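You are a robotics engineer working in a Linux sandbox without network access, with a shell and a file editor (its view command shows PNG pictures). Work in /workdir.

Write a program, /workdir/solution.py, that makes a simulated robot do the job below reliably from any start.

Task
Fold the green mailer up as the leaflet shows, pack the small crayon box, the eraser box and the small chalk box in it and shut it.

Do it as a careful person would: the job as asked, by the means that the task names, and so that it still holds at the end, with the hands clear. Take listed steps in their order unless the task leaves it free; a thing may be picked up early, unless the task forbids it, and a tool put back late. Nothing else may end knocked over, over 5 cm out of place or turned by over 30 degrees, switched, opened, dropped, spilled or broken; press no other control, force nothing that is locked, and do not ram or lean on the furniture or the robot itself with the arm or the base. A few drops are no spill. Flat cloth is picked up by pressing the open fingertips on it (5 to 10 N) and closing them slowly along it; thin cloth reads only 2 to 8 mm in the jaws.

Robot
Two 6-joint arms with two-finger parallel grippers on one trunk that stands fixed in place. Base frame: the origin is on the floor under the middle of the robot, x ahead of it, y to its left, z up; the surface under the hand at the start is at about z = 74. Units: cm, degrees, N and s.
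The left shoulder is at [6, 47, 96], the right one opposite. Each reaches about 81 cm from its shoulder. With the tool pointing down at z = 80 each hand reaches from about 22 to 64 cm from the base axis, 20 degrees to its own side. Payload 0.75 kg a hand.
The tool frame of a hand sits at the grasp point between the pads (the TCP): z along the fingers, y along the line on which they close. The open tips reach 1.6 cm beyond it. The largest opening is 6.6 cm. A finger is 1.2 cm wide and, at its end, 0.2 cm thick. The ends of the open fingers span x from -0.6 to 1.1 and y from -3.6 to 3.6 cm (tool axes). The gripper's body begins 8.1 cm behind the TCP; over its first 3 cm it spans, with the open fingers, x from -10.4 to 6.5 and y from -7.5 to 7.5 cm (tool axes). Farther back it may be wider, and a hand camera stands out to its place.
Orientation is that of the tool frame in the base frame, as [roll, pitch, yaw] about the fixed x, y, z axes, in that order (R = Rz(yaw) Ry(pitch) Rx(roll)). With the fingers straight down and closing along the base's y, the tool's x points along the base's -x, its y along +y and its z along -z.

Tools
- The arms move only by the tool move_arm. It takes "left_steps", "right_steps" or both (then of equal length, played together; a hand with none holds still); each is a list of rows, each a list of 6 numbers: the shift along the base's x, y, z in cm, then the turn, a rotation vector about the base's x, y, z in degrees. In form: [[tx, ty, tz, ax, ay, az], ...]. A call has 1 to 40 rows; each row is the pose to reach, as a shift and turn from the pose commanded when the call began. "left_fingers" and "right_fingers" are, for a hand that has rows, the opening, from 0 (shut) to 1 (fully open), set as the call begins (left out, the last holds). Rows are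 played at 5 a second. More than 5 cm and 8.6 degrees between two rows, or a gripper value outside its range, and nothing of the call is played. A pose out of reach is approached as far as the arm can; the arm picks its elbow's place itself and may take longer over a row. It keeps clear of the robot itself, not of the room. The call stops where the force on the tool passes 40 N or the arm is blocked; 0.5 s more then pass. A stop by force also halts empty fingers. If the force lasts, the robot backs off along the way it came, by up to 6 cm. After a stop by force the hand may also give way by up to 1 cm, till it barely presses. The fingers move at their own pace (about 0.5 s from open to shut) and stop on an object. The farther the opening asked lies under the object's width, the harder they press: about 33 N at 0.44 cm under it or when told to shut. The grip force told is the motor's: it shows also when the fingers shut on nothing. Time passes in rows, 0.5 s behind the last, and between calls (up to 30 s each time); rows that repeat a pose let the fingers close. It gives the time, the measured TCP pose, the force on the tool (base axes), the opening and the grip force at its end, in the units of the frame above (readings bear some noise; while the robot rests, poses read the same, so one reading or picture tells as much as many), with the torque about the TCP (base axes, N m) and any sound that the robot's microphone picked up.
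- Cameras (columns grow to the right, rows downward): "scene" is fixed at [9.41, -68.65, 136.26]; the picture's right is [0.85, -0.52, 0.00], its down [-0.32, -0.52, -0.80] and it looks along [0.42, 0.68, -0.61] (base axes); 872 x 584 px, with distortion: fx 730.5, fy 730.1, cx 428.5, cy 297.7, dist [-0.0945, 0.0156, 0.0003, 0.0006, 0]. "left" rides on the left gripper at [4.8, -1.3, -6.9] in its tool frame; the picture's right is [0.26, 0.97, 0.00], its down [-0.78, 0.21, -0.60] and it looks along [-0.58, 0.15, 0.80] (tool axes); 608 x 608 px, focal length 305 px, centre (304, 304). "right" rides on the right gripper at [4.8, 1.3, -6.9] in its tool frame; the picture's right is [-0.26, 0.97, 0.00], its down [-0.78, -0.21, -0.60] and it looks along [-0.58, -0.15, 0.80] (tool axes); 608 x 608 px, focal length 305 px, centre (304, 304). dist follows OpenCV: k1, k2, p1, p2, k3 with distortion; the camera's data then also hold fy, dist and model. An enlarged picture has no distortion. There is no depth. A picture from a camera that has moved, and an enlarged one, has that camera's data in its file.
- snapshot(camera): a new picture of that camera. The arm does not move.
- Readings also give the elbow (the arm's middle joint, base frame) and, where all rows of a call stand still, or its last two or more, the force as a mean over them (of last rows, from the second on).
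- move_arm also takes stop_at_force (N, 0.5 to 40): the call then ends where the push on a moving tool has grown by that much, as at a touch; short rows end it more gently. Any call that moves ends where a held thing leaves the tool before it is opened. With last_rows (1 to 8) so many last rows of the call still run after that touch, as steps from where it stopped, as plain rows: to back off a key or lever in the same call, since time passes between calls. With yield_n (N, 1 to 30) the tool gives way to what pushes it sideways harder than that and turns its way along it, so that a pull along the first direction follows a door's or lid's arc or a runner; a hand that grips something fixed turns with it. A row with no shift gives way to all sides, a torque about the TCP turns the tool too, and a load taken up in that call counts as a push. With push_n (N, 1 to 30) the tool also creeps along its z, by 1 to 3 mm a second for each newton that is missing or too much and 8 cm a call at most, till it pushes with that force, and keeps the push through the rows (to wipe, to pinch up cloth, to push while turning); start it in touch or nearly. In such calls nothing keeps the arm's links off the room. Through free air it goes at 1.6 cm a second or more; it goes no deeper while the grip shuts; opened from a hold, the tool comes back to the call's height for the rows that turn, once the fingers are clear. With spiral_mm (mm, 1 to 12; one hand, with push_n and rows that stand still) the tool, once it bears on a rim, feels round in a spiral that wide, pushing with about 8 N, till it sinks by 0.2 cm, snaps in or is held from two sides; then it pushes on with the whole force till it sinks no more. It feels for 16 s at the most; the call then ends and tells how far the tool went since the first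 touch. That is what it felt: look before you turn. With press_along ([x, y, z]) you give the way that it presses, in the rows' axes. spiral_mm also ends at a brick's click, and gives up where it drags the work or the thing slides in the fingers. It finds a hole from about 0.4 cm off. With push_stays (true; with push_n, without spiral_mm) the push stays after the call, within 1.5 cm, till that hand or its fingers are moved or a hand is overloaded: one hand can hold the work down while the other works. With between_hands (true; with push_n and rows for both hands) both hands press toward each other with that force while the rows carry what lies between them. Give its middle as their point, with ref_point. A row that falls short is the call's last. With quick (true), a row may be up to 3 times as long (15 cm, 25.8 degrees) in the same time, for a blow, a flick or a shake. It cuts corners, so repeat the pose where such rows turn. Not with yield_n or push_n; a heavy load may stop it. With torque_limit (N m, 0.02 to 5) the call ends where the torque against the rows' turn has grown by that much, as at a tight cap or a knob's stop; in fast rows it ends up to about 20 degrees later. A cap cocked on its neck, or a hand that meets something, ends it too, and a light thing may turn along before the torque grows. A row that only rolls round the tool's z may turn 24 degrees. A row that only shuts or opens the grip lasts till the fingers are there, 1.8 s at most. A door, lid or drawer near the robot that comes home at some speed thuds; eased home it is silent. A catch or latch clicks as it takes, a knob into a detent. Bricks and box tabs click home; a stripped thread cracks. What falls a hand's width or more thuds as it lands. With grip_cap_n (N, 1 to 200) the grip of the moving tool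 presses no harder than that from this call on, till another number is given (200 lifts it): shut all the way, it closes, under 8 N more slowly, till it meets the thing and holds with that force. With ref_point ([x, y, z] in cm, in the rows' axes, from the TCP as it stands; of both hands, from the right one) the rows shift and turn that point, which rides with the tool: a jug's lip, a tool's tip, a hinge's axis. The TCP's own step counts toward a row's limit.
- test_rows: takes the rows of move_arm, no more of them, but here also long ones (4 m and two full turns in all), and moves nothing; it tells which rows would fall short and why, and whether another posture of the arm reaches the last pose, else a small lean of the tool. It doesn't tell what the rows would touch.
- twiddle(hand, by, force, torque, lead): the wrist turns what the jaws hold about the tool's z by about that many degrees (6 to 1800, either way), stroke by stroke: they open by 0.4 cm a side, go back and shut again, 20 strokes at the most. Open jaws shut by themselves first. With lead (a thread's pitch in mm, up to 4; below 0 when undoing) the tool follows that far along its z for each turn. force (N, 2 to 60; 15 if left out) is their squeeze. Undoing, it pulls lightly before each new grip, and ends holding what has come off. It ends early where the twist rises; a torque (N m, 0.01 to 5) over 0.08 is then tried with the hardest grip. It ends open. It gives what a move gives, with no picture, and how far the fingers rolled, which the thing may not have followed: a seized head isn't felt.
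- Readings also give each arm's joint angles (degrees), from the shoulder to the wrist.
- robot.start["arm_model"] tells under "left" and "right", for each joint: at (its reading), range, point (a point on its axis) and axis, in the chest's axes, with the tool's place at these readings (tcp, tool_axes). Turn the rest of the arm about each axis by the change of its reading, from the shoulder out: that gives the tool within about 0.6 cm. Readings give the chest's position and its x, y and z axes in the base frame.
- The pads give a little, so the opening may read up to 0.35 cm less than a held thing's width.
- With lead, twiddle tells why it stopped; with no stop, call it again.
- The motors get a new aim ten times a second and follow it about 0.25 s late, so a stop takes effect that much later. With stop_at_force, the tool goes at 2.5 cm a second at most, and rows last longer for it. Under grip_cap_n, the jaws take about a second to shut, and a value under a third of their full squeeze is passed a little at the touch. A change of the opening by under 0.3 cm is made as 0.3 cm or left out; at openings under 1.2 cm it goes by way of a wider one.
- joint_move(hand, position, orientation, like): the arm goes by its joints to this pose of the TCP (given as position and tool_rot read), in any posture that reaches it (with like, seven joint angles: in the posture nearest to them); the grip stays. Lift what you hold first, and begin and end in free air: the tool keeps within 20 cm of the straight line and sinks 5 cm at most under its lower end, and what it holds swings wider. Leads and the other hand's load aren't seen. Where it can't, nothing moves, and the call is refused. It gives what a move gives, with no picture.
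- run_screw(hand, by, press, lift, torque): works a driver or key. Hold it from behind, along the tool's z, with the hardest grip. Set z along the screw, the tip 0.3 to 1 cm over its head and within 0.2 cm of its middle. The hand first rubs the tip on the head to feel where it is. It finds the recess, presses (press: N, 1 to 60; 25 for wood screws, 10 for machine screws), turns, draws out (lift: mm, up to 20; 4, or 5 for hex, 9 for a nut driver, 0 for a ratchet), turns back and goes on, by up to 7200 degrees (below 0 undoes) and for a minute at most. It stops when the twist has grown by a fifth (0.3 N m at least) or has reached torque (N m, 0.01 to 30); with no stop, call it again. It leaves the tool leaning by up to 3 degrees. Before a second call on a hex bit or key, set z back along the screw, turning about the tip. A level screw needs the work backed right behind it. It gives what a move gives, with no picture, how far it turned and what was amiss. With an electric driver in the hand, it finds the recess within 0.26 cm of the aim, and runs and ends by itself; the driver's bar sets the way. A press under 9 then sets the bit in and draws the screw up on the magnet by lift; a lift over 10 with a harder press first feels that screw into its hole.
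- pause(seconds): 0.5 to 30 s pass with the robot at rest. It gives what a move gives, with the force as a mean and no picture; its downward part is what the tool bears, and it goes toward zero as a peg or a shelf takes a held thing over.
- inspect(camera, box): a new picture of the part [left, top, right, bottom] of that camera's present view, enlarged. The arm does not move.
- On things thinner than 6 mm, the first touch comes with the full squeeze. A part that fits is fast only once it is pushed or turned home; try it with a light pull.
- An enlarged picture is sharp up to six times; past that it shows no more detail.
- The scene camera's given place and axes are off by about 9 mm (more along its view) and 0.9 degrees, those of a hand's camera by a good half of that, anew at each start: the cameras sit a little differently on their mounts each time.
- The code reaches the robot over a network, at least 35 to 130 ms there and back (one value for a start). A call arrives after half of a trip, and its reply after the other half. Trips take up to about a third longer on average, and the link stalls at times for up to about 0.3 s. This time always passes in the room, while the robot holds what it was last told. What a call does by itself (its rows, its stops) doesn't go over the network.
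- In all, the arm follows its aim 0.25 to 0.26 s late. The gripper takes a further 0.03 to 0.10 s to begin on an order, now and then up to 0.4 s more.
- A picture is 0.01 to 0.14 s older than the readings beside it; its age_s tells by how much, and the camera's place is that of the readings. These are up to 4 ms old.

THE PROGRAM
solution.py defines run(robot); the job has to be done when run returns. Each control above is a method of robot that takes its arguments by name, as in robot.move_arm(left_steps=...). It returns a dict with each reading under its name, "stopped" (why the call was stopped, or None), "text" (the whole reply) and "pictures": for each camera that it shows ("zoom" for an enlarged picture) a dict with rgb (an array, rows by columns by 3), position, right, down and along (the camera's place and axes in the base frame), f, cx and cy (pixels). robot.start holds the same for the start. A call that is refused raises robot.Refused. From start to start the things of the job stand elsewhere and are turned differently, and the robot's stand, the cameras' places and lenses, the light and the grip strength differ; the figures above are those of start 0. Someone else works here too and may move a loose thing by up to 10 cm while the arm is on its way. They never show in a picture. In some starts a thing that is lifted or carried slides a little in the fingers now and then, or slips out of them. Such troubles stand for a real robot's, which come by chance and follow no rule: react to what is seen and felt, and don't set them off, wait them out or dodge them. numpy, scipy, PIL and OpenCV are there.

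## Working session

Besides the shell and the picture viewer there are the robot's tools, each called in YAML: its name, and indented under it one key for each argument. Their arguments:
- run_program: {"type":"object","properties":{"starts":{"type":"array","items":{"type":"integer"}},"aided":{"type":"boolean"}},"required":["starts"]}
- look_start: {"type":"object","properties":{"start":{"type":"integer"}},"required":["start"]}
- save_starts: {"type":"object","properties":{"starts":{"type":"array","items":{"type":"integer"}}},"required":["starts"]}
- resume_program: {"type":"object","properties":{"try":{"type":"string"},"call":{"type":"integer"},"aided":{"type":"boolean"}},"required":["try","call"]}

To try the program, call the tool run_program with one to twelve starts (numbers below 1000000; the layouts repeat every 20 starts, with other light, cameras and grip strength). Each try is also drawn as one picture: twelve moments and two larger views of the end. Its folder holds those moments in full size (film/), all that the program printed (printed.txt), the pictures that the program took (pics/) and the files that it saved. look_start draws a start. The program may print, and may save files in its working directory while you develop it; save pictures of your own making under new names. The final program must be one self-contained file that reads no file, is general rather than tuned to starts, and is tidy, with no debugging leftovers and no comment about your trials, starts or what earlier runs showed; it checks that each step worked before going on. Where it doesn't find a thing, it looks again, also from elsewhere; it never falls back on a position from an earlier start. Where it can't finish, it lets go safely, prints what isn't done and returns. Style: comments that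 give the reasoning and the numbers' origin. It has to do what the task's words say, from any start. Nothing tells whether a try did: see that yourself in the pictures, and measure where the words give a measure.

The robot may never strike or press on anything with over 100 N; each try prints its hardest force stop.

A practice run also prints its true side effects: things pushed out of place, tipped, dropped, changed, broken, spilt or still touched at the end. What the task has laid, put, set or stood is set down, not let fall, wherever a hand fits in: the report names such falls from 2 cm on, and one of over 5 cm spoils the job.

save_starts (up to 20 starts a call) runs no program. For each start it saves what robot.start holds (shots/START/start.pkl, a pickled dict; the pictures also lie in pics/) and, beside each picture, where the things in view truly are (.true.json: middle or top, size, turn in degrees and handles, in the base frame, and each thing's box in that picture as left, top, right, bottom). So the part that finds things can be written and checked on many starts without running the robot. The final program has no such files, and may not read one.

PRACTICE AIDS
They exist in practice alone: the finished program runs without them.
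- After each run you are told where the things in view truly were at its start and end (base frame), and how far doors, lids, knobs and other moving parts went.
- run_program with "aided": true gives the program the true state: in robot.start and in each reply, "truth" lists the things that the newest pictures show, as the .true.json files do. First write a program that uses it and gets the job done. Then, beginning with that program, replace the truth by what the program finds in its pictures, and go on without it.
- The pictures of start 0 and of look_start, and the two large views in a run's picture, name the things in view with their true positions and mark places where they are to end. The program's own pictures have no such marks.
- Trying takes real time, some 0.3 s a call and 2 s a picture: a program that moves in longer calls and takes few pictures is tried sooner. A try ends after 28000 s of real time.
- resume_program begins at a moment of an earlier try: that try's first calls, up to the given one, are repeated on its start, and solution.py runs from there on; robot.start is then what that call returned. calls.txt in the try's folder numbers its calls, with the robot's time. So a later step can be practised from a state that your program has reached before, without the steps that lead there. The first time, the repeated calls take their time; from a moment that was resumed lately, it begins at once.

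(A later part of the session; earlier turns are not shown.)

```bash
cd /workdir; cat src/c_vision.py src/d_hands.py
```

```text
from b_mailer import *

# ----------------------------------------------------------------------------------------------
# Pictures
# ----------------------------------------------------------------------------------------------

SHRINK = 4


class View:
    """A picture with its camera's pose (x right, y down, z ahead)."""

    def __init__(self, picture):
        u, _, v = np.linalg.svd(np.array([picture["right"], picture["down"], picture["along"]], float).T)
        self.pose = Pose(picture["position"], u @ v)
        self.f = vec(picture["f"], picture.get("fy", picture["f"]))
        self.centre = vec(picture["cx"], picture["cy"]) - 0.5
        self.dist = picture.get("dist")
        self.rgb = np.asarray(picture["rgb"])
        # The log ratio of green to the larger other colour is about 0.4 on the card and about 0 on
        # the table in any light; the 12 grey levels keep the grain of dark parts out of it.
        soft = cv2.GaussianBlur(self.rgb.astype(np.float32), (0, 0), 0.7)
        self.green = np.log((soft[..., 1] + 12) / (np.maximum(soft[..., 0], soft[..., 2]) + 12))
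        self.bright = soft.max(2)
        self.not_green = self.rgb[..., ::2].mean(2, dtype=np.float32)
        # +1 on card, -1 where there is surely none, 0 on dark things: the robot may hide card there.
        self.vote = np.where(self.green > 0.2, 1, np.where((self.green < 0.1) & (self.bright > 90), -1, 0)).astype(np.float32)
        self.coarse = cv2.resize(self.vote, None, fx=1 / SHRINK, fy=1 / SHRINK, interpolation=cv2.INTER_AREA)

    def depth(self, points):
        return (points - self.pose.p) @ self.pose.R[:, 2]

    def project(self, points):
        d = (points - self.pose.p) @ self.pose.R
        xy = d[..., :2] / np.maximum(d[..., 2:], 1e-3)
        if self.dist is not None:
            r2 = np.minimum(np.sum(xy * xy, -1, keepdims=True), 1.5)
            xy = xy * (1 + self.dist[0] * r2 + self.dist[1] * r2 * r2)
        return xy * self.f + self.centre

    def shows(self, points, rim=4):
        uv = self.project(points)
        size = vec(*self.rgb.shape[1::-1])
        return (self.depth(points) > 2) & np.all((uv > rim) & (uv < size - 1 - rim), -1)


def sample(image, uv, outside=0.0):
    return map_coordinates(image, [uv[..., 1], uv[..., 0]], order=1, cval=outside)


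def sharpest_rise(image, uv, normal, offset):
    """Sub-pixel place of the rise in `image` within 2.5 px of the offset along the normal."""
    e = np.arange(-2.5, 2.6, 0.5)
    profile = sample(image, uv[:, None] + (offset[:, None] + e)[..., None] * normal[:, None])
    rise = np.maximum(np.diff(profile, axis=1), 0) ** 2 + 1e-6
    return offset + rise @ (e[1:] - 0.25) / rise.sum(1)


def contour(view, poses):
    """Points on the panels' edges as the view sees them: panel, place, pixel, outward normal in the
    picture, and how far along the ray just outside of the edge another panel lies (1 = at the edge)."""
    panel = EDGES[:, 0].astype(int)
    R = np.array([poses[n].R for n in NAMES])[panel]
    P = np.einsum("nij,nj->ni", R[:, :, :2], EDGES[:, 1:3]) + np.array([poses[n].p for n in NAMES])[panel]
    along = np.einsum("nij,nj->ni", R[:, :, :2], EDGES[:, 3:5])
    out = np.cross(along, P - view.pose.p)
    out *= (np.sign(np.sum(out * np.cross(along, R[:, :, 2]), 1)) / np.linalg.norm(out, axis=1))[:, None]
    P = P + R[:, :, 2] * (CARD / 2 * np.sign(np.sum(out * R[:, :, 2], 1)))[:, None]
    seen = view.shows(P)
    panel, P, along, out = panel[seen], P[seen], along[seen], out[seen]
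    uv = view.project(P)
    normal = (view.project(P + 0.01 * along) - uv)[:, ::-1] * [1, -1]
    outward = np.sign(np.sum(normal * (view.project(P + 0.01 * out) - uv), 1))
    normal *= (outward / (np.linalg.norm(normal, axis=1) + 1e-12))[:, None]
    hits = ray_hits(poses, view.pose.p, P + 0.3 * out - view.pose.p)
    hits[np.arange(len(P)), panel] = np.inf
    return panel, P, uv, normal, hits.min(1, initial=np.inf)


def overlap(views, pose, angles):
    """The sum of the views' votes inside the mailer's silhouette: a coarse but far-reaching measure of fit."""
    panels = [(pose @ p)(np.pad(PANELS[n]["outline"], ((0, 0), (0, 1)))) for n, p in folded(angles).items()]
    total = 0.0
    for view in views:
        mask = np.zeros(view.coarse.shape, np.uint8)
        for P in panels:
            d = view.depth(P) - 1
            if d.min() < 0:
                P = [c for p, q, a, b in zip(P, np.roll(P, -1, 0), d, np.roll(d, -1))
                     for c in [p] * int(a > 0) + [p + (q - p) * a / (a - b + 1e-9)] * int(a * b < 0)]
            if len(P) > 2:
                uv = (view.project(np.array(P)) + 0.5) / SHRINK - 0.5
                cv2.fillPoly(mask, [np.round(uv * 16).astype(np.int32)], 1, shift=4)
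        total += view.coarse[mask > 0].sum()
    return total


def seek_outline(view, uv, normal, reach):
    """Offsets along the normals to where green gives way to something lit that is not green.
    Dark things don't count: they may be a finger in front of the card."""
    step = 0.5 if reach < 8 else 1.0
    s = np.arange(-reach - 4, reach + 4.01, step)
    k = int(3 / step)
    line = uv[:, None] + s[None, :, None] * normal[:, None]
    green, bright = sample(view.green, line), sample(view.bright, line)
    card = np.cumsum(np.clip((green - 0.1) / 0.15, 0, 1), 1)
    behind = np.cumsum(np.clip((0.25 - green) / 0.15, 0, 1) * np.clip((bright - 45) / 25, 0, 1), 1)
    j = np.arange(k, len(s) - k - 1)
    score = np.minimum(card[:, j] - card[:, j - k], behind[:, j + k] - behind[:, j]) / k
    best = np.argmax(score - 0.3 * np.abs(s[j]) / reach, 1)
    found = score[np.arange(len(uv)), best] > 0.6
    return sharpest_rise(view.not_green, uv, normal, s[j][best] + step / 2), found


class Fit:
    """Draws the model onto the green outline in some views, by Gauss-Newton steps with a narrowing search.
    Unknown are the mailer's pose, a correction of each camera and the named creases; the `doubt`s
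    are their standard deviations beforehand (cm, degrees)."""

    def __init__(self, views, pose, angles, doubt, camera_doubt, crease_doubt=None, reaches=(24, 16, 10, 6, 4, 3)):
        self.views, self.pose, self.angles = views, pose, dict(angles)
        self.creases = list(crease_doubt or {})
        spread = np.r_[doubt, np.tile(np.repeat(camera_doubt, 3), len(views)), [crease_doubt[n] for n in self.creases]]
        prior = np.diag(1 / spread ** 2)
        x = np.zeros(len(spread))
        for reach in reaches:
            J, r, self.panel, self.against = self.measure(reach)
            scale = max(0.7, reach / 5)
            dx = np.zeros(len(x))
            for widen in (3, 2, 1, 1, 1):
                # Neighbouring edge points share their errors, so each counts as twice as noisy.
                w = 1 / (1 + ((r - J @ dx) / (scale * widen)) ** 2) / (2 * scale) ** 2
                information = (J * w[:, None]).T @ J + prior
                dx = np.linalg.solve(information, J.T @ (w * r) - prior @ x)
            x += dx
            self.apply(dx)
        self.covariance = np.linalg.inv(information)
        self.panel = self.panel[np.abs(r - J @ dx) < 1.5]
        self.support = len(self.panel)
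        self.agreement = self.support / (self.support + len(self.against) + 1)
        sd = np.sqrt(np.diag(self.covariance))
        self.pose_sd = sd[:6]
        self.crease_sd = dict(zip(self.creases, sd[len(sd) - len(self.creases):]))

    def measure(self, reach):
        """Derivatives, offsets and panels of the edge points found, and the panels of those that the picture denies."""
        poses = {n: self.pose @ p for n, p in folded(self.angles).items()}
        first_crease = 6 + 6 * len(self.views)
        rows, offsets, panels, against = [], [], [], []
        for k, view in enumerate(self.views):
            panel, P, uv, normal, behind = contour(view, poses)
            offset, found = seek_outline(view, uv, normal, reach)
            use = found & np.isinf(behind)
            wrong = (sample(view.vote, uv - 4 * normal) < 0) | (sample(view.vote, uv + 4 * normal) > 0)
            against.append(panel[wrong & ~found & np.isinf(behind)])
            panel, P, uv, normal = panel[use], P[use], uv[use], normal[use]
            G = np.stack([np.sum((view.project(P + 0.01 * e) - uv) * normal, 1) / 0.01 for e in np.eye(3)], 1)
            J = np.zeros((len(P), first_crease + len(self.creases)))
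            J[:, :6] = np.c_[G, np.radians(np.cross(P - self.pose.p, G))]
            J[:, 6 + 6 * k:12 + 6 * k] = -np.c_[G, np.radians(np.cross(P - view.pose.p, G))]
            for i, name in enumerate(self.creases):
                swing = np.cross(poses[name].R @ PANELS[name]["axis"], P - poses[name](PANELS[name]["pivot"]))
                J[:, first_crease + i] = CARRIED[panel, NAMES.index(name)] * np.radians(np.sum(swing * G, 1))
            rows.append(J)
            offsets.append(offset[use])
            panels.append(panel)
        return np.vstack(rows), np.concatenate(offsets), np.concatenate(panels), np.concatenate(against)

    def apply(self, dx):
        def moved(pose, d):
            return Pose(pose.p + d[:3], rot(d[3:6]) @ pose.R)

        self.pose = moved(self.pose, dx)
        for k, view in enumerate(self.views):
            view.pose = moved(view.pose, dx[6 + 6 * k:])
        for name, d in zip(self.creases, dx[6 + 6 * len(self.views):]):
            self.angles[name] = self.angles.get(name, 0.0) + d


def on_table(x, y, yaw):
    return Pose((x, y, TABLE + CARD / 2), rz(yaw))


def find_blank(views):
    """Coarse pose of the flat blank and the share of it that was seen: the green of the views, laid on
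    a 0.5 cm map of the table, is matched with the die cut at every 4 degrees."""
    cell, x0, y0, half = 0.5, -15.0, -85.0, 56
    Y, X = np.meshgrid(np.arange(y0, 75, cell), np.arange(x0, 100, cell))
    P = np.stack([X, Y, np.full_like(X, TABLE + CARD)], -1)
    vote, seen = np.zeros(X.shape), np.zeros(X.shape)
    for view in views:
        uv, shown = view.project(P), view.shows(P)
        card = shown & (sample(view.green, uv) > 0.22)
        bare = shown & ~card & (sample(view.bright, uv) > 70)
        vote += 1.0 * card - 1.0 * bare
        seen += card
    vote = np.clip(vote, -1, 1).astype(np.float32)
    best = (-np.inf,)
    for yaw in range(-180, 180, 4):
        shape = np.zeros((2 * half + 1, 2 * half + 1), np.uint8)
        for panel in PANELS.values():
            corners = (panel["outline"] @ rz(yaw)[:2, :2].T / cell + half)[:, ::-1]
            cv2.fillPoly(shape, [np.round(corners * 16).astype(np.int32)], 1, shift=4)
        rim = cv2.dilate(shape, np.ones((9, 9), np.uint8)) - shape
        _, score, _, (j, i) = cv2.minMaxLoc(cv2.matchTemplate(vote, shape - np.float32(0.5) * rim, cv2.TM_CCORR))
        if score > best[0]:
            share = np.mean(seen[i:i + len(shape), j:j + len(shape)][shape > 0] > 0)
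            best = (score, on_table(x0 + (i + half) * cell, y0 + (j + half) * cell, yaw), share)
    return best[1:]


def find_fingertips(views, tip, opening):
    """Corrects `tip`, the fingertips' pose in a hand camera's frame, on the open fingers' outline.
    The fingers are what stays dark in all views while the room behind them changes."""
    view = views[0]
    image = np.max([v.bright for v in views], 0)
    table = np.median(image[:200])
    t = np.linspace(0.15, 0.9, 14)[:, None]
    points, along, middle = [], [], []
    for s in (-1, 1):
        # Outline edges of a finger, triangulated from pictures at several openings: the 1 cm wide
        # end, and the first 2 cm of the inner far edge and of the outer near edge.
        for a, b in (((0.5, 0, 0), (-0.5, 0, 0)), ((-0.5, 0, 0), (-1.28, 0.21, -2)), ((0.46, 0.09, 0), (0.83, 0.94, -2))):
            a, b = ((vec(*c) + [0, opening / 2, 0]) * [1, s, 1] for c in (a, b))
            points.append(a + t * (b - a))
            along.append(np.tile(unit(b - a), (len(t), 1)))
            middle.append(np.tile(vec(0, s * (opening / 2 + 0.3), -1.2), (len(t), 1)))
    points, along, middle = np.vstack(points), np.vstack(along), np.vstack(middle)

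    def pixels(pose, P):
        d = pose(P)
        return d[:, :2] / d[:, 2:] * view.f + view.centre

    x = np.zeros(6)
    for reach in (18, 12, 8, 5, 3):
        pose = tip @ nudge(x)
        uv = pixels(pose, points)
        normal = (pixels(pose, points + 0.01 * along) - uv)[:, ::-1] * [1, -1]
        normal *= (np.sign(np.sum(normal * (uv - pixels(pose, middle)), 1)) / np.linalg.norm(normal, axis=1))[:, None]
        s = np.arange(-reach - 3, reach + 3.1)
        lit = np.clip((sample(image, uv[:, None] + s[None, :, None] * normal[:, None]) / table - 0.4) / 0.3, 0, 1)
        rise = lit[:, 4:] - lit[:, :-4]
        best = np.argmax(rise - 0.3 * np.abs(s[2:-2]) / reach, 1)
        found = rise[np.arange(len(uv)), best] > 0.5
        edge = uv + sharpest_rise(image, uv, normal, s[2:-2][best])[:, None] * normal

        def misfit(x):
            off = np.sum((pixels(tip @ nudge(x), points) - edge) * normal, 1)[found]
            return np.r_[off / max(1.0, reach / 5), x[:3] / 1.0, x[3:] / 0.4]

        result = least_squares(misfit, x, loss="soft_l1")
        x = result.x
    return tip @ nudge(x), np.sum(np.abs(result.fun[:-6]) < 1.5) / len(points)
from c_vision import *

# ----------------------------------------------------------------------------------------------
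# The hands: where they truly are, and how to get them where they should be
# ----------------------------------------------------------------------------------------------
# All planning is done for the "tip" pose: the tool's axes, with the origin in the middle between
# the very ends of the fingers.

NOMINAL_TIP = Pose((0.35, 0, 1.7))

# Standard deviations of what differs anew at each start: joint zeros (degrees), the arm's foot and
# the camera's mount (cm, degrees).
ERROR_SPREAD = np.r_[[1.0, 1.0, 1.0, 2.5, 2.5, 3.0], [0.6] * 3, [0.4] * 3, [0.6] * 3, [0.6] * 3]


def give(side, q):
    """How far each joint sags under the arm's weight, and how far friction makes it trail its command
    (degrees; fitted to commands and readings). The shoulder's grow with the arm's overhang."""
    overhang = np.linalg.norm((forward(side, q)((0, 0, -11)) - shoulder(side))[:2]) / 50
    return vec(0, 1.4 * overhang, 0.41, 0, 0, 0), vec(0.34, 0.06 + 0.7 * overhang, 0.46, 0.13, 0.1, 0.32)


class Hand:
    """Commands lead the joints by what they sag and trail. The commanded pose, which the robot doesn't
    tell, and a factor on the friction are learnt from the readings."""

    def __init__(self, side, reply):
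        self.side = side
        self.errors = np.zeros(len(ERROR_SPREAD))
        self.take(reply)
        self.mount = self.reading.inv() @ View(reply["pictures"][side]).pose
        self.tip_in_camera = self.mount.inv() @ NOMINAL_TIP
        self.friction = 1.0
        self.doubt = np.diag([0] * 6 + [0.2]) ** 2
        self.halted()

    def take(self, reply):
        roll, pitch, yaw = reply[self.side + "_tool_rot"]
        self.reading = Pose(reply[self.side + "_position"], rz(yaw) @ ry(pitch) @ rx(roll))
        self.joints = inverse(self.side, self.reading)
        self.opening = reply[self.side + "_grip_width"]
        self.force = vec(*reply.get(self.side + "_mean force", reply[self.side + "_force"]))

    def foot(self, errors):
        at = Pose(shoulder(self.side))
        return at @ nudge(errors[6:12]) @ at.inv()

    def camera_at(self, joints, errors=None):
        e = self.errors if errors is None else errors
        return self.foot(e) @ forward(self.side, joints + e[:6]) @ self.mount @ nudge(e[12:])

    @property
    def tip(self):
        return self.camera_at(self.joints) @ self.tip_in_camera

    def tool_for(self, tip):
        return self.foot(self.errors).inv() @ tip @ (self.mount @ nudge(self.errors[12:]) @ self.tip_in_camera).inv()

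    def joints_for(self, tip):
        return inverse(self.side, self.tool_for(tip)) - self.errors[:6]

    def swing(self, start, goal):
        """Waypoints on the way that the joints take by themselves: it turns the wrist the way that it can."""
        a, b = self.joints_for(start), self.joints_for(goal)
        n = 1 + int(np.abs(b - a).max() / 30)
        return [Pose(start.toward(goal, k / n).p, (self.camera_at(a + (b - a) * k / n) @ self.tip_in_camera).R)
                for k in range(1, n + 1)]

    def reaches(self, tip):
        """Short of the stretched elbow (60.6 cm), of the straight wrist and of the rolls' stops."""
        q = self.joints_for(tip)
        return wrist_distance(self.side, self.tool_for(tip)) < 59 and q[1] < 66 and 12 < q[4] < 122 and max(abs(q[3]), abs(q[5])) < 170

    def rows(self, tips):
        """The rows of a call that takes the tip through `tips`, which count as commanded from now on."""
        before, first, rows = self.joints_for(self.aim), self.command, []
        for tip in tips:
            q = self.joints_for(tip)
            sag, play = give(self.side, q)
            self.lead = np.clip(self.lead + (q - before) / 0.08, -1, 1)
            self.command = forward(self.side, q - sag + self.lead * play * self.friction)
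            rows.append([*map(float, self.command.p - first.p), *map(float, rotvec(self.command.R @ first.R.T))])
            before = q
        way = vec(1, 0.3) @ self.aim.gap(tips[-1])
        self.doubt += np.diag(vec(1, 1, 1.5, 2, 2, 2, 0.2) * (0.025 + 0.002 * way)) ** 2
        self.aim = tips[-1]
        return rows

    def learn(self):
        """At rest in free air: a Kalman step on how far the reading is from the expected one."""
        def apart(a, b):
            return np.r_[a.p - b.p, rotvec(b.R.T @ a.R)]

        q = self.joints_for(self.aim)
        sag, play = give(self.side, q)
        expected = forward(self.side, q)
        H = np.c_[np.eye(6), apart(forward(self.side, q - np.trunc(self.lead) * play), expected)]
        gain = self.doubt @ H.T @ np.linalg.inv(H @ self.doubt @ H.T + np.diag([0.07] * 3 + [0.25] * 3) ** 2)
        x = gain @ apart(self.reading, expected)
        self.doubt -= gain @ H @ self.doubt
        self.command = Pose(self.command.p + x[:3], self.command.R @ rot(x[3:6]))
        self.friction = np.clip(self.friction + x[6], 0.5, 1.6)
        self.aim = self.tip

    def halted(self):
        """After a stop the command is anchored anew, so that it holds the hand where it has got to."""
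        self.command = forward(self.side, self.joints - give(self.side, self.joints)[0])
        self.aim, self.lead = self.tip, np.zeros(6)
        self.doubt += np.diag([0.5] * 3 + [0.7] * 3 + [0]) ** 2


def calibrate(hands, sightings, blank):
    """Least squares for both arms' errors and the blank's pose. A sighting is (side, joint readings,
    the camera's pose over the blank as the picture gives it, weights of that pose)."""
    n = len(ERROR_SPREAD)
    sides = list(hands)

    def split(x):
        return {s: x[3 + i * n:3 + (i + 1) * n] for i, s in enumerate(sides)}

    def misfit(x):
        errors, over = split(x), on_table(*x[:3]).inv()
        out = [e / ERROR_SPREAD for e in errors.values()]
        for side, joints, seen, weights in sightings:
            camera = over @ hands[side].camera_at(joints, errors[side])
            out.append(weights @ np.r_[camera.p - seen.p, rotvec(camera.R @ seen.R.T)])
        return np.concatenate(out)

    start = np.r_[blank.p[:2], blank.yaw, np.concatenate([hands[s].errors for s in sides])]
    result = least_squares(misfit, start, loss="soft_l1", f_scale=2.0, max_nfev=25)
    for side, errors in split(result.x).items():
        hands[side].errors = errors
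    return on_table(*result.x[:3]), result.fun[2 * n:].reshape(-1, 6)
```

```bash
cd /workdir; cat src/e_rig.py src/f_survey.py src/g_work.py src/h_fold.py
```

```text
from d_hands import *

# ----------------------------------------------------------------------------------------------
# Moving and looking
# ----------------------------------------------------------------------------------------------


class Trouble(Exception):
    """A step did not work."""


def check(condition, complaint):
    if not condition:
        raise Trouble(complaint)


def attitude(along, camera_side):
    """Tool axes with the fingers pointing `along` and the hand's camera toward `camera_side`."""
    z = unit(along)
    x = unit(np.asarray(camera_side, float) - z * (z @ np.asarray(camera_side, float)))
    return np.c_[x, np.cross(z, x), z]


def backed(pose, distance):
    return pose @ Pose((0, 0, -distance))


def strides(length, step, first, last):
    """Shares of a leg done after each row. A path ends slowly, or the joints would coast on."""
    for n in range(1, 1000):
        k = np.arange(n)
        d = np.min([np.full(n, step), 1.2 + 1.2 * k if first else k + step, 0.35 + 0.7 * k[::-1] if last else k + step], 0)
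        if d.sum() >= length:
            return np.cumsum(d) / d.sum()


class Rig:
    def __init__(self, robot):
        self.robot = robot
        self.hands = {side: Hand(side, robot.start) for side in SIDE}
        self.scene = View(robot.start["pictures"]["scene"]).pose
        self.heard = ""

    def call(self, name, **arguments):
        try:
            reply = getattr(self.robot, name)(**arguments)
        except self.robot.Refused as refusal:
            raise Trouble(f"{name} was refused: {refusal}") from None
        if "left_position" in reply:
            for hand in self.hands.values():
                hand.take(reply)
        self.heard += "".join(line for line in reply.get("text", "").splitlines() if line.startswith("heard"))
        return reply

    def move(self, paths, fingers=None, step=4.0, free=False, rest=0, carrying=False, **options):
        """Takes the hands' tips through their waypoints ({side: [poses]}, equally many) at `step` cm a
        row, then lets `rest` rows pass. `free` says that they end touching nothing."""
        self.robot.save()
        paths = {s: [self.hands[s].aim] + (p if isinstance(p, list) else [p]) for s, p in paths.items()}
        tips = {s: [] for s in paths}
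        legs = len(next(iter(paths.values()))) - 1
        for k in range(legs):
            # A row may go 5 cm or turn 8.6 degrees.
            length = np.max([p[k].gap(p[k + 1]) * vec(1, 5 / 8.6) for p in paths.values()])
            for s, p in paths.items():
                tips[s] += [p[k].toward(p[k + 1], t) for t in strides(length, step, k == 0, k == legs - 1)]
        tips = {s: t + t[-1:] * rest for s, t in tips.items()}
        grips = {s + "_fingers": float(np.clip(w / FULL_OPENING, 0, 1)) for s, w in (fingers or {}).items()}
        while any(tips.values()):
            rows = {s + "_steps": self.hands[s].rows(t[:40]) for s, t in tips.items()}
            reply = self.call("move_arm", **rows, **grips, **options)
            stopped, done = reply["stopped"], 40
            if stopped or "out of reach" in reply["text"]:
                aims = {s: hand.aim for s, hand in self.hands.items()}
                for s in SIDE if stopped else paths:
                    self.hands[s].halted()
                check(stopped and "left the tool" in stopped and not carrying, stopped or "a pose is out of reach")
                # Card that slips off a finger counts as a lost load. Both hands then take up their ways again.
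                row = re.search(r"row (\d+)", stopped)
                done = min(int(row[1]) - 1 if row else 39, len(next(iter(tips.values()))) - 1)
                count = len(next(iter(tips.values()))) - done
                tips = {s: [self.hands[s].aim.toward(t[0], 0.5)] + t
                        for s, t in ((s, tips[s][done:] if s in tips else [aims[s]] * count) for s in SIDE)}
                done = 0
            tips = {s: t[done:] for s, t in tips.items()}
        for s in paths if free is True else free or ():
            self.hands[s].learn()

    def view(self, camera):
        view = View(self.call("snapshot", camera=camera)["pictures"][camera])
        view.pose = self.scene if camera == "scene" else self.hands[camera].camera_at(self.hands[camera].joints)
        return view
from e_rig import *

# ----------------------------------------------------------------------------------------------
# Finding the blank, and learning the arms' errors on it
# ----------------------------------------------------------------------------------------------

FLAT_DOUBT = (2, 2, 0.01, 0.01, 0.01, 3)


def park(side):
    """High up and out of the other arm's way."""
    return Pose((27, 33 * SIDE[side], 102), DOWN)


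def survey_poses(hand, centre):
    """Views of the blank that work all three wrist joints: (turn about the vertical, lean toward the
    hand's own side, lean toward the robot, height)."""
    s = SIDE[hand.side]
    for turn, lean, back, height in ((0, 10, 0, 22), (-45, 15, -15, 15), (-90, 30, 0, 14), (-20, 50, -10, 12),
                                     (0, 30, 25, 14), (45, 25, 10, 12), (90, 25, 0, 14), (30, 15, -15, 17)):
        for more in range(0, 40, 3):
            R = rx(-s * min(lean + more, 55)) @ ry(-back) @ rz(s * turn) @ DOWN
            sight = R @ (-0.35, 0, 0.93)
            p = centre + sight / sight[2] * height + (0, 0.4 * s * more, 0)
            pose = Pose((np.clip(p[0], 27, 44), *p[1:]), R)
            if hand.reaches(pose):
                yield pose
                break


def sight_blank(view, blank, doubt):
    """The camera's pose over the blank, and its weights; None if too little of the outline fits."""
    fit = Fit([view], blank, {}, [1e-3] * 6, doubt, reaches=(48, 32, 24, 16, 10, 6, 4, 3) if doubt[1] > 1 else (16, 10, 6, 4, 3))
    if fit.support < 60 or fit.agreement < 0.6:
        return None
    turn = np.kron(np.eye(2), blank.R.T)
    # What the arm's model leaves unexplained is about 0.05 cm and 0.1 degrees.
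    covariance = turn @ fit.covariance[6:12, 6:12] @ turn.T + np.diag([0.05] * 3 + [0.1] * 3) ** 2
    return blank.inv() @ view.pose, np.linalg.inv(np.linalg.cholesky(covariance))


def survey(rig):
    """Returns the blank's pose; the hands then know their errors."""
    rig.move({s: [rig.hands[s].aim.shifted(0, 0, max(0, 100 - rig.hands[s].aim.p[2])), park(s)] for s in SIDE},
             fingers=dict.fromkeys(SIDE, FULL_OPENING), free=True)
    views = [View(p) for p in rig.robot.start["pictures"].values()] + [rig.view("scene")]
    blank, share = find_blank(views)
    if share < 0.5:
        raise Trouble("the flat mailer was not found")
    sightings = []
    for side in ("right", "left"):
        hand, views = rig.hands[side], []
        for pose in list(survey_poses(hand, blank((0, 4, 0)))):
            rig.move({side: pose}, free=True)
            views.append(rig.view(side))
            known = sum(s[0] == side for s in sightings)
            seen = sight_blank(views[-1], blank, (2, 4) if known < 3 else (0.7, 1))
            if seen:
                sightings.append((side, hand.joints, *seen))
                blank, misfit = calibrate(rig.hands, sightings, blank)
            hand.aim = hand.tip
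        hand.tip_in_camera, share = find_fingertips(views, (hand.mount @ nudge(hand.errors[12:])).inv() @ NOMINAL_TIP, hand.opening)
        hand.aim = hand.tip
        log(side, "views", len(views), sum(s[0] == side for s in sightings), "fingers", share, (hand.mount @ nudge(hand.errors[12:]) @ hand.tip_in_camera).p, "errors", hand.errors)
        rig.move({side: park(side)}, free=True)
    log("blank", blank.p, blank.yaw, "misfit", np.sqrt(np.mean(misfit ** 2, 1)))
    return blank
from f_survey import *

# ----------------------------------------------------------------------------------------------
# Working on the mailer: all poses from here on are in the mailer's axes
# ----------------------------------------------------------------------------------------------

# Fingers straight down, named by the side that the hand's camera is on.
CAM_LEFT, CAM_FRONT, CAM_RIGHT, CAM_BACK = (rz(a) @ DOWN for a in (0, 90, 180, -90))


def finger_at(point, R, opening, outward):
    """Tip pose that puts the inner edge of one fingertip on `point`: that of the finger on the `outward` side."""
    y = R[:, 1] * np.sign(R[:, 1] @ np.asarray(outward, float))
    return Pose(np.asarray(point, float) - y * opening / 2, R)


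def swung(name, angle):
    """The pose of a panel that is turned on its crease, all others lying flat."""
    return folded({name: angle})[name]


class Work(Rig):
    def __init__(self, robot):
        super().__init__(robot)
        self.box, self.angles = None, {}

    def go(self, paths, fingers=None, **options):
        paths = {s: [self.box @ p for p in (path if isinstance(path, list) else [path])] for s, path in paths.items()}
        return self.move(paths, fingers, **options)

    def swing(self, side, start, goal):
        return [self.box.inv() @ p for p in self.hands[side].swing(self.box @ start, self.box @ goal)]

    def via(self, side, home, goal):
        """Waypoints to `goal` that do all turning at the place `home`."""
        start = Pose(home, self.at(side).R)
        return [start] + self.swing(side, start, Pose(home, goal.R)) + [goal]

    def at(self, side):
        return self.box.inv() @ self.hands[side].aim

    def look(self, cameras, creases=None, doubt=(0.6, 2.0)):
        views = [self.view(c) for c in cameras]
        fit = Fit(views, self.box, self.angles, (doubt[0], doubt[0], 0.01, 0.01, 0.01, doubt[1]), (0.1, 0.2), creases)
        log("look", fit.support, fit.expected, "moved", self.box.inv()(fit.pose.p)[:2], wrap(fit.pose.yaw - self.box.yaw), "to", fit.pose.p[:2], fit.pose.yaw,
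            {n: (round(fit.angles[n]), round(s, 1)) for n, s in fit.crease_sd.items()})
        self.box, self.angles = on_table(*fit.pose.p[:2], fit.pose.yaw), fit.angles
        return fit
from g_work import *

# ----------------------------------------------------------------------------------------------
# Ears and side walls: one hand holds the front wall, the other works at its own end
# ----------------------------------------------------------------------------------------------
# Poses are written for the right hand and mirrored for the left.

END = {"left": "L", "right": "R"}


def sided(side, pose):
    if side == "right":
        return pose
    mirror = np.diag([-1.0, 1, 1])
    return Pose(mirror @ pose.p, mirror @ pose.R @ np.diag([1.0, -1, 1]))


def backed(pose, distance):
    return pose @ Pose((0, 0, -distance))


def wall_grip(side, angle, x=3.5, lean=28):
    return sided(side, swung("front", angle) @ Pose((x, -5.15 - 2.6, 0), rx(90) @ ry(lean) @ CAM_LEFT))


def ear_push(side, wall, wall_angle, angle, yaw, lean, height):
    toward, ear = (1, "earBR") if wall == "back" else (-1, "earFR")
    point = folded({wall: wall_angle, ear: angle})[ear]((9 + 3.7, toward * (5.15 + height), -0.55))
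    return sided(side, Pose(point, rz(toward * yaw) @ ry(lean) @ CAM_RIGHT))


def side_finger(side, x, z, opening, outward, lean, yaw=0, y=-2.2):
    return sided(side, finger_at((x, y, z), rz(yaw) @ ry(lean) @ CAM_BACK, opening, (outward, 0, 0)))


def home(side):
    return (20 * -SIDE[side], -3, 11)


def hold(work, side):
    work.go({side: work.via(side, home(side), backed(wall_grip(side, 84), 7))}, {side: 3.0}, free=True)
    work.look([side], {"front": 5, "back": 5})
    work.go({side: wall_grip(side, work.angles["front"])}, step=2, free=True)
    work.go({side: work.at(side)}, {side: 0}, rest=3)
    work.go({side: wall_grip(side, 84).shifted(0, 0, -0.6)}, step=1)
    work.angles["front"] = 84


def let_go(work, side):
    grip = wall_grip(side, 85)
    work.go({side: grip}, step=1)
    work.go({side: [grip, backed(grip, 7), Pose(home(side), grip.R)]}, {side: 3.0}, step=2, free=True)


EAR_PATHS = {"back": (50, 1.3, ((-25, 15), (0, 15), (45, 10), (90, 0), (115, -6), (136, -12))),
             "front": (30, 2.3, ((-25, 10), (0, 10), (45, 5), (90, 0), (115, 0), (134, 0)))}


def fold_ears(work, side):
    for wall, (lean, height, path) in EAR_PATHS.items():
        path = [ear_push(side, wall, work.angles[wall], *k, lean, height) for k in path]
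        work.go({side: work.via(side, home(side), backed(path[0], 6)) + path[:1]}, {side: 0}, free=True)
        work.go({side: path[1:]}, step=1.5, rest=20)
        R_(work, "pushed", "lr")
        work.go({side: path[4:1:-1] + [backed(path[2], 8)]}, step=1.5, free=True)
        R_(work, "back", "lr")
        work.angles["ear" + wall[0].upper() + END[side]] = 76
```

```bash
cd /workdir; cat src/i_sides.py src/k_close.py; cat dev/dv.py dev/ex.py; cat dev/lg dev/ls dev/py
```

```text
from h_fold import *


def lid_grip(side, angle):
    lean = 55
    R = attitude((-sin(lean), -cos(lean), 0), (-cos(lean), sin(lean), 0))
    return sided(side, swung("back", angle) @ Pose((7.0, 5.15 + 9, 0), R))


def about(point, R):
    return Pose(point, R) @ Pose(-vec(*point))


def hold_lid(work, side):
    grip = lid_grip(side, 80)
    work.go({side: work.via(side, sided(side, Pose((21, 1, 15))).p, backed(grip, 9))}, {side: 5.5}, free=True)
    work.look([side], {"front": 5, "back": 8})
    work.go({side: grip}, step=2.5, free=True)
    work.go({side: lid_grip(side, 83)}, {side: 0}, rest=3, grip_cap_n=200)
    R_(work, "shut", side[0])
    work.go({side: lid_grip(side, 92).shifted(0, 0, -0.5)}, step=1)
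    R_(work, "upright", side[0])
    work.angles["back"] = 89


def leave_lid(work, side):
    grip = lid_grip(side, 88)
    work.go({side: [grip, backed(grip, 9)]}, {side: 4.0}, step=2, free=True)


def under_flap(side, x, z):
    return sided(side, finger_at((x, -1.5, z), ry(45) @ CAM_FRONT, 5.0, (1, 0, 0)))


def raise_side(work, side):
    holder, end = OTHER[side], END[side]
    work.go({side: work.via(side, home(side), under_flap(side, 24, 8))}, {side: 5.0}, free=True)
    work.look([side], {"front": 5, "back": 3, "lid": 3})
    level = work.at(holder)
    tilted = sided(side, about((-9.3, 0, 0), ry(-9)) @ sided(side, level.shifted(0, 0, 0.5)))
    work.go({holder: tilted, side: under_flap(side, 24.5, 2.6)}, step=1.5)
    R_(work, "tilt", "lr")
    work.go({side: under_flap(side, 19.6, 2.8)}, step=1.5)
    arc = [under_flap(side, 9.3 + 10.3 * cos(a), 10.3 * sin(a)) for a in (22, 38, 55, 72, 88)]
    over = [under_flap(side, 9.3 - 4.55 * sin(a), 5.84 + 4.55 * cos(a)) for a in (15, 30, 45, 60, 75, 92)]
    work.go({holder: level, side: arc[0]}, step=1)
    R_(work, "level", "lr")
    work.go({side: arc[1:] + over}, step=2, rest=20)
    zoom(work, 70, (-9 * SIDE[side], 1, 5))
    R_(work, "over", "lr")
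    work.go({side: [over[3], under_flap(side, 9.3, 9.5), under_flap(side, 14, 8), under_flap(side, 19, 8)]}, step=2.5, free=True)
    R_(work, "raised", side[0])
    work.angles.update({"outer" + end: 50, "top" + end: 46, "inner" + end: 5})


def astride(side, x, z, opening=6.6, lean=0, yaw=0):
    return side_finger(side, x, z, opening, -1, lean, yaw, -1.8)


def roll_side(work, side):
    def at(*place, **turn):
        return astride(side, *place, **turn)

    def on_inner(outer, lean, yaw):
        x, _, z = folded({"outerR": outer, "topR": work.angles["top" + end], "innerR": work.angles["inner" + end]})["innerR"]((19.0, 0, -0.3))
        return at(x, z, lean=lean, yaw=yaw)

    end = END[side]
    rest = work.angles["outer" + end]
    path = [on_inner(rest - 25, 10, -20), on_inner(rest, 10, -12), on_inner(rest / 2 + 48, 5, 0), on_inner(96, 5, 0)]
    work.go({side: work.via(side, home(side), path[0].shifted(-2 * SIDE[side], 0, 2))}, {side: 6.6}, free=True)
    work.go({side: path + [at(5.9, 4.9, lean=6)]}, step=1.5)
    R_(work, "5.2", side[0])
    work.go({side: [at(5.9, 4.6, 3.9, 3), at(6.1, 2.2, 3.9)]}, {side: 3.9}, step=1)
    R_(work, "3.9", side[0])
    work.go({side: at(7.3, 2.5, 2.4)}, {side: 2.4}, step=1)
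    R_(work, "2.4", side[0])
    work.heard = ""
    for attempt in range(3):
        work.go({side: at(8.5, 3.6, 0.85)}, {side: 0}, step=0.4, rest=3, grip_cap_n=25)
        R_(work, "shut", side[0])
        work.go({side: at(8.5, 0.8, 0.85)}, step=0.5, rest=2)
        R_(work, "drag", side[0])
        work.go({side: at(8.3, 2.4, 0.85)}, {side: 1.8}, step=1, rest=2, grip_cap_n=200)
        R_(work, "open", side[0])
        if "click" in work.heard:
            break
    work.go({side: [at(8.5, 7.5, 0.85), at(15, 10, 0.85, 10, -20)]}, {side: 3.0}, free=True)
    zoom(work, 70, (-9 * SIDE[side], 1, 5))
    R_(work, "out", side[0])
    work.angles.update({"outer" + end: 90, "top" + end: 82, "inner" + end: 98, "earF" + end: 90, "earB" + end: 90})


def carry(work, holder, goal):
    """The hand that holds the box slides it to the pose `goal`."""
    grip, box = work.at(holder), work.hands[holder].tip.inv() @ work.box
    work.move({holder: goal @ grip}, step=2)
    box = work.hands[holder].tip @ box
    work.box = on_table(*box.p[:2], box.yaw)
from i_sides import *

SHUT = dict(front=90, back=90, **{n + e: 90 for n in ("earF", "earB", "outer", "top", "inner") for e in "LR"})


def lid_part(name, lid, **angles):
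    return folded({"back": 90, "lid": lid, **angles})[name]


def wing_push(side, angle, yaw, lean=42, d=3.8):
    point = lid_part("wingR", 0, wingR=angle)((8.26 + d, 10.96 + 5.7, -0.35))
    return sided(side, Pose(point, rz(yaw) @ ry(lean) @ CAM_RIGHT))


def tuck_grip(side, lid, tuck):
    lean = 75
    R = attitude((-sin(lean), -cos(lean), 0), (-cos(lean), sin(lean), 0))
    return sided(side, lid_part("tuck", lid, tuck=tuck) @ Pose((6.2, 20.93 + 2.8, 0), R))


def backstop(side, y=5.75):
    return sided(side, Pose((2.5, y, 3.2), rz(42) @ ry(57) @ CAM_FRONT))


CAGE = 4.3


def cage(lid, tuck, pitch, turn=CAM_RIGHT):
    """One fingertip lies on the tuck, the other on the lid, CAGE from it."""
    top, flap, R = lid_part("lid", lid), lid_part("tuck", lid, tuck=tuck), rx(pitch) @ turn
    corner = top((0, 20.93, 0))
    across = rx(pitch) @ (0, CAGE, 0)
    on_top, on_flap = corner - top.R[:, 2] * CARD / 2, corner - flap.R[:, 2] * CARD / 2
    r, s = np.linalg.solve(np.c_[flap.R[1:, 1], top.R[1:, 1]], (on_top - on_flap - across)[1:])
    cage.rs = r, s
    return Pose(on_flap + min(r, 4.1) * flap.R[:, 1] + across / 2, R)


WING_PATH = ((-25, 20, 3.8), (0, 18, 3.8), (35, 8, 3.9), (65, -2, 4.0), (95, -12, 4.0), (125, -24, 3.9))


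def fold_wing(work, side, to=158):
    path = [wing_push(side, a, yaw, d=d) for a, yaw, d in WING_PATH + ((to, -35, 3.8),)]
    work.go({side: work.via(side, sided(side, Pose((22, 4, 17))).p, backed(path[0], 5)) + path[:1]}, {side: 0}, free=True)
    lag = np.zeros(3)
    for k in path[2:-1]:
        work.go({side: [path[1]] * (k is path[2]) + [k.shifted(lag)]}, step=1.5)
        lag = work.box.R.T @ (work.hands[side].aim.p - work.hands[side].tip.p)
        lag *= min(1, 1.2 / np.linalg.norm(lag))
        R_(work, "push", "lr")
    work.go({side: path[-1].shifted(lag)}, step=1.5, rest=22)
    R_(work, "pushed", "lr")
    zoom(work, 80, (0, 2, 10))
    clear = wing_push(side, 70, -5)
    work.go({side: [path[5], path[4], clear, backed(clear, 8)]}, step=1.5, free=True)
    R_(work, "back", "lr")
    work.angles["wing" + END[side]] = 92


def hold_tuck(work, side):
    grip = tuck_grip(side, 0, 0)
    work.go({side: work.via(side, sided(side, Pose((21, 1, 19))).p, backed(grip, 8))}, {side: 4.0}, free=True)
    work.look([side], {"lid": 3, "tuck": 5})
    work.go({side: grip}, step=2, free=True)
    work.go({side: grip}, {side: 0}, rest=3, grip_cap_n=200)
    work.go({side: grip.shifted(0, 0, -0.4)}, step=1)
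    R_(work, "tuck held", "lr")


def release(work, side, opening=4.0, back=9):
    grip = work.box.inv() @ work.hands[side].tip
    work.go({side: [grip, backed(grip, back)]}, {side: opening}, step=2, free=True)


def lid_press(lid, pitch, opening=CAGE):
    """The same hand, placed by the fingertip that lies on the lid."""
    return finger_at(lid_part("lid", lid)((0, 10.96 + 6.2, -CARD / 2)), rx(pitch) @ CAM_RIGHT, opening, (0, 1, 0))
"""dev harness: logging, state pickles for resume"""
import sys, pickle, os, builtins, time, glob
import numpy as np
sys.path.insert(0,'/workdir/src')
np.set_printoptions(precision=2,suppress=True,linewidth=220)
_f=None
def log(*a):
    global _f
    if _f is None: _f=open('log.txt','a')
    print(f'[{Dev.n}]',*[f'{x:.2f}' if isinstance(x,(float,np.floating)) else x for x in a],file=_f,flush=True)
builtins.log=log
class Dev:
    n=0; obj=None; truth=None; last=None
    def __init__(s,robot,n=0):
        s._r=robot; s.start=robot.start; s.Refused=robot.Refused; Dev.n=n; Dev.obj=None
        global _f; _f=None
        os.makedirs('st',exist_ok=True); Dev.truth=robot.start.get('truth'); Dev.last=robot.start
    def save(s):
        if Dev.obj is not None: pickle.dump(Dev.obj,open(f'st/{Dev.n}.pkl','wb'))
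    def __reduce__(s): return (type(None),())
    def __getattr__(s,name):
        f=getattr(s._r,name)
        def g(**kw):
            if not os.path.exists(f'st/{Dev.n}.pkl'): s.save()
            r=f(**kw); Dev.n+=1
            if 'truth' in r: Dev.truth=r['truth']
            if 'left_position' in r: Dev.last=r
            if r.get('stopped'): log('STOPPED',r['stopped'])
            for l in r.get('text','').split('\n'):
                if 'out of reach' in l or 'sound' in l or 'heard' in l: log('NOTE',l[:220])
            with open('texts.txt','a') as t: t.write(f'--- {Dev.n} {name} { {k:v for k,v in kw.items() if "steps" not in k} }\n{r.get("text")}\n')
            return r
        return g
def load(run,n):
    d=glob.glob(f'/workdir/runs/{run}*')[0]
    return pickle.load(open(f'{d}/st/{n}.pkl','rb'))
def tangles():
    return ' '.join(f"{t['name'].replace('green mailer ','').replace('left','L').replace('right','R')}={t['now']}" for t in Dev.truth or [] if 'now' in t)
def tget(name):
    for t in Dev.truth or []:
        if t['name']==name: return t
from dv import *
import importlib
for _f in sorted(glob.glob('/workdir/src/[g-z]_*.py')): globals().update({k:v for k,v in vars(importlib.import_module(os.path.basename(_f)[:-3])).items() if not k.startswith('__')})
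def begin(robot,run=None,n=0):
    robot=Dev(robot,n); import atexit; atexit.register(robot.save)
    if run is None:
        rig=Work(robot); Dev.obj=rig; rig.box=survey(rig); robot.save()
    else:
        rig=load(run,n); rig.robot=robot; Dev.obj=rig; rig.__class__=Work
        if not hasattr(rig,'angles'): rig.angles={}
        if not hasattr(rig,'heard'): rig.heard=''
    return rig
def truebox():
    t=tget('green mailer'); return (t['centre'],t['yaw'],t['tilt']) if t else None
def short(n): return n.replace('green mailer ','').replace('left ','L').replace('right ','R').replace(' wall','').replace(' ','_')
def rep(rig,tag,sides=('left','right')):
    s=' | '.join(f"{k[0]} {rig.box.inv()(rig.hands[k].tip.p)} e{rig.box.R.T@(rig.hands[k].tip.p-rig.hands[k].aim.p)} F{(rig.box.R.T@rig.hands[k].force).round(0)} w{rig.hands[k].opening}" for k in sides)
    a=' '.join(f"{short(t['name'])}={t['now']:.0f}" for t in Dev.truth or [] if 'now' in t and abs(t['now'])>0.7)
    log(tag,s,truebox(),a)
def zoom(rig,half=120,at=(0,0,5)):
    if not hasattr(rig,'scene'): rig.scene=rig.call('snapshot',camera='scene')['pictures']['scene']
    v=View(rig.scene); u,w=v.project(rig.box(at)); u=np.clip(u,half*1.5,872-half*1.5); w=np.clip(w,half,584-half)
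    rig.call('inspect',camera='scene',box=[int(u-half*1.5),int(w-half),int(u+half*1.5),int(w+half)])
def ang(name):
    t=tget('green mailer '+name); return t['now'] if t else None
TN={'front':'front wall','back':'back wall','lid':'lid','tuck':'tuck flap'}
for _e,_s in (('L','left'),('R','right')): TN.update({'earF'+_e:_s+' front ear','earB'+_e:_s+' back ear','outer'+_e:_s+' outer wall','top'+_e:_s+' wall top','inner'+_e:_s+' inner wall','wing'+_e:_s+' lid wing'})
def tangs(rig):
    for k,n in TN.items():
        a=ang(n)
        if a is not None: rig.angles[k]=a
def sync(rig,off=(0.3,-0.35)):
    tangs(rig); t=tget('green mailer')
    if t: rig.box=on_table(t['centre'][0]+off[0],t['centre'][1]+off[1],t['yaw'])
def R_(rig,tag,sides='r'):
    ss=[s for s in ('left','right') if s[0] in sides]
    s=' | '.join(f"{k[0]} e{(rig.box.R.T@(rig.hands[k].tip.p-rig.hands[k].aim.p)).round(1)} t{rig.hands[k].tip.gap(rig.hands[k].aim)[1]:.0f} F{(rig.box.R.T@rig.hands[k].force).round(0)} w{rig.hands[k].opening} g{Dev.last[k+'_gripper_force']:.0f}" for k in ss)
    a=' '.join(f"{k}={ang(n):.0f}" for k,n in TN.items() if ang(n) is not None and abs(ang(n))>1.4)
    t=tget('green mailer'); log(tag,s,(*t['centre'],t['yaw'],t['tilt']) if t else None,a)
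builtins.R_=R_; builtins.zoom=zoom
def G(rig,tag,paths,fingers=None,sides=None,**kw):
    ok=rig.go(paths,fingers,**kw)
    if tag: R_(rig,tag,sides or ''.join(s[0] for s in paths))
    if not ok: raise SystemExit('stopped at '+str(tag))
#!/bin/bash
cd /workdir/runs; d=$(ls -d [0-9]* | tail -1); [ -n "$2" ] && d=$(ls -d $2*); echo $d; sed 's/  */ /g; s/\[ /[/g; s/ \]/]/g; s/np.float64//g; s/\. / /g; s/\.\]/]/g' $d/log.txt | cut -c1-${1:-230}
#!/bin/bash
/workdir/dev/lg 400 $2 | sed -E 's/ (ear|outer|top|inner)[A-Z]+=-?[0-9]+//g; s/ (front|back)=(89|90|91)//g' | cut -c1-${1:-200}
#!/bin/bash
cd /tmp; PYTHONPATH=$PYTHONPATH:/workdir/dev python3 "$@"
```

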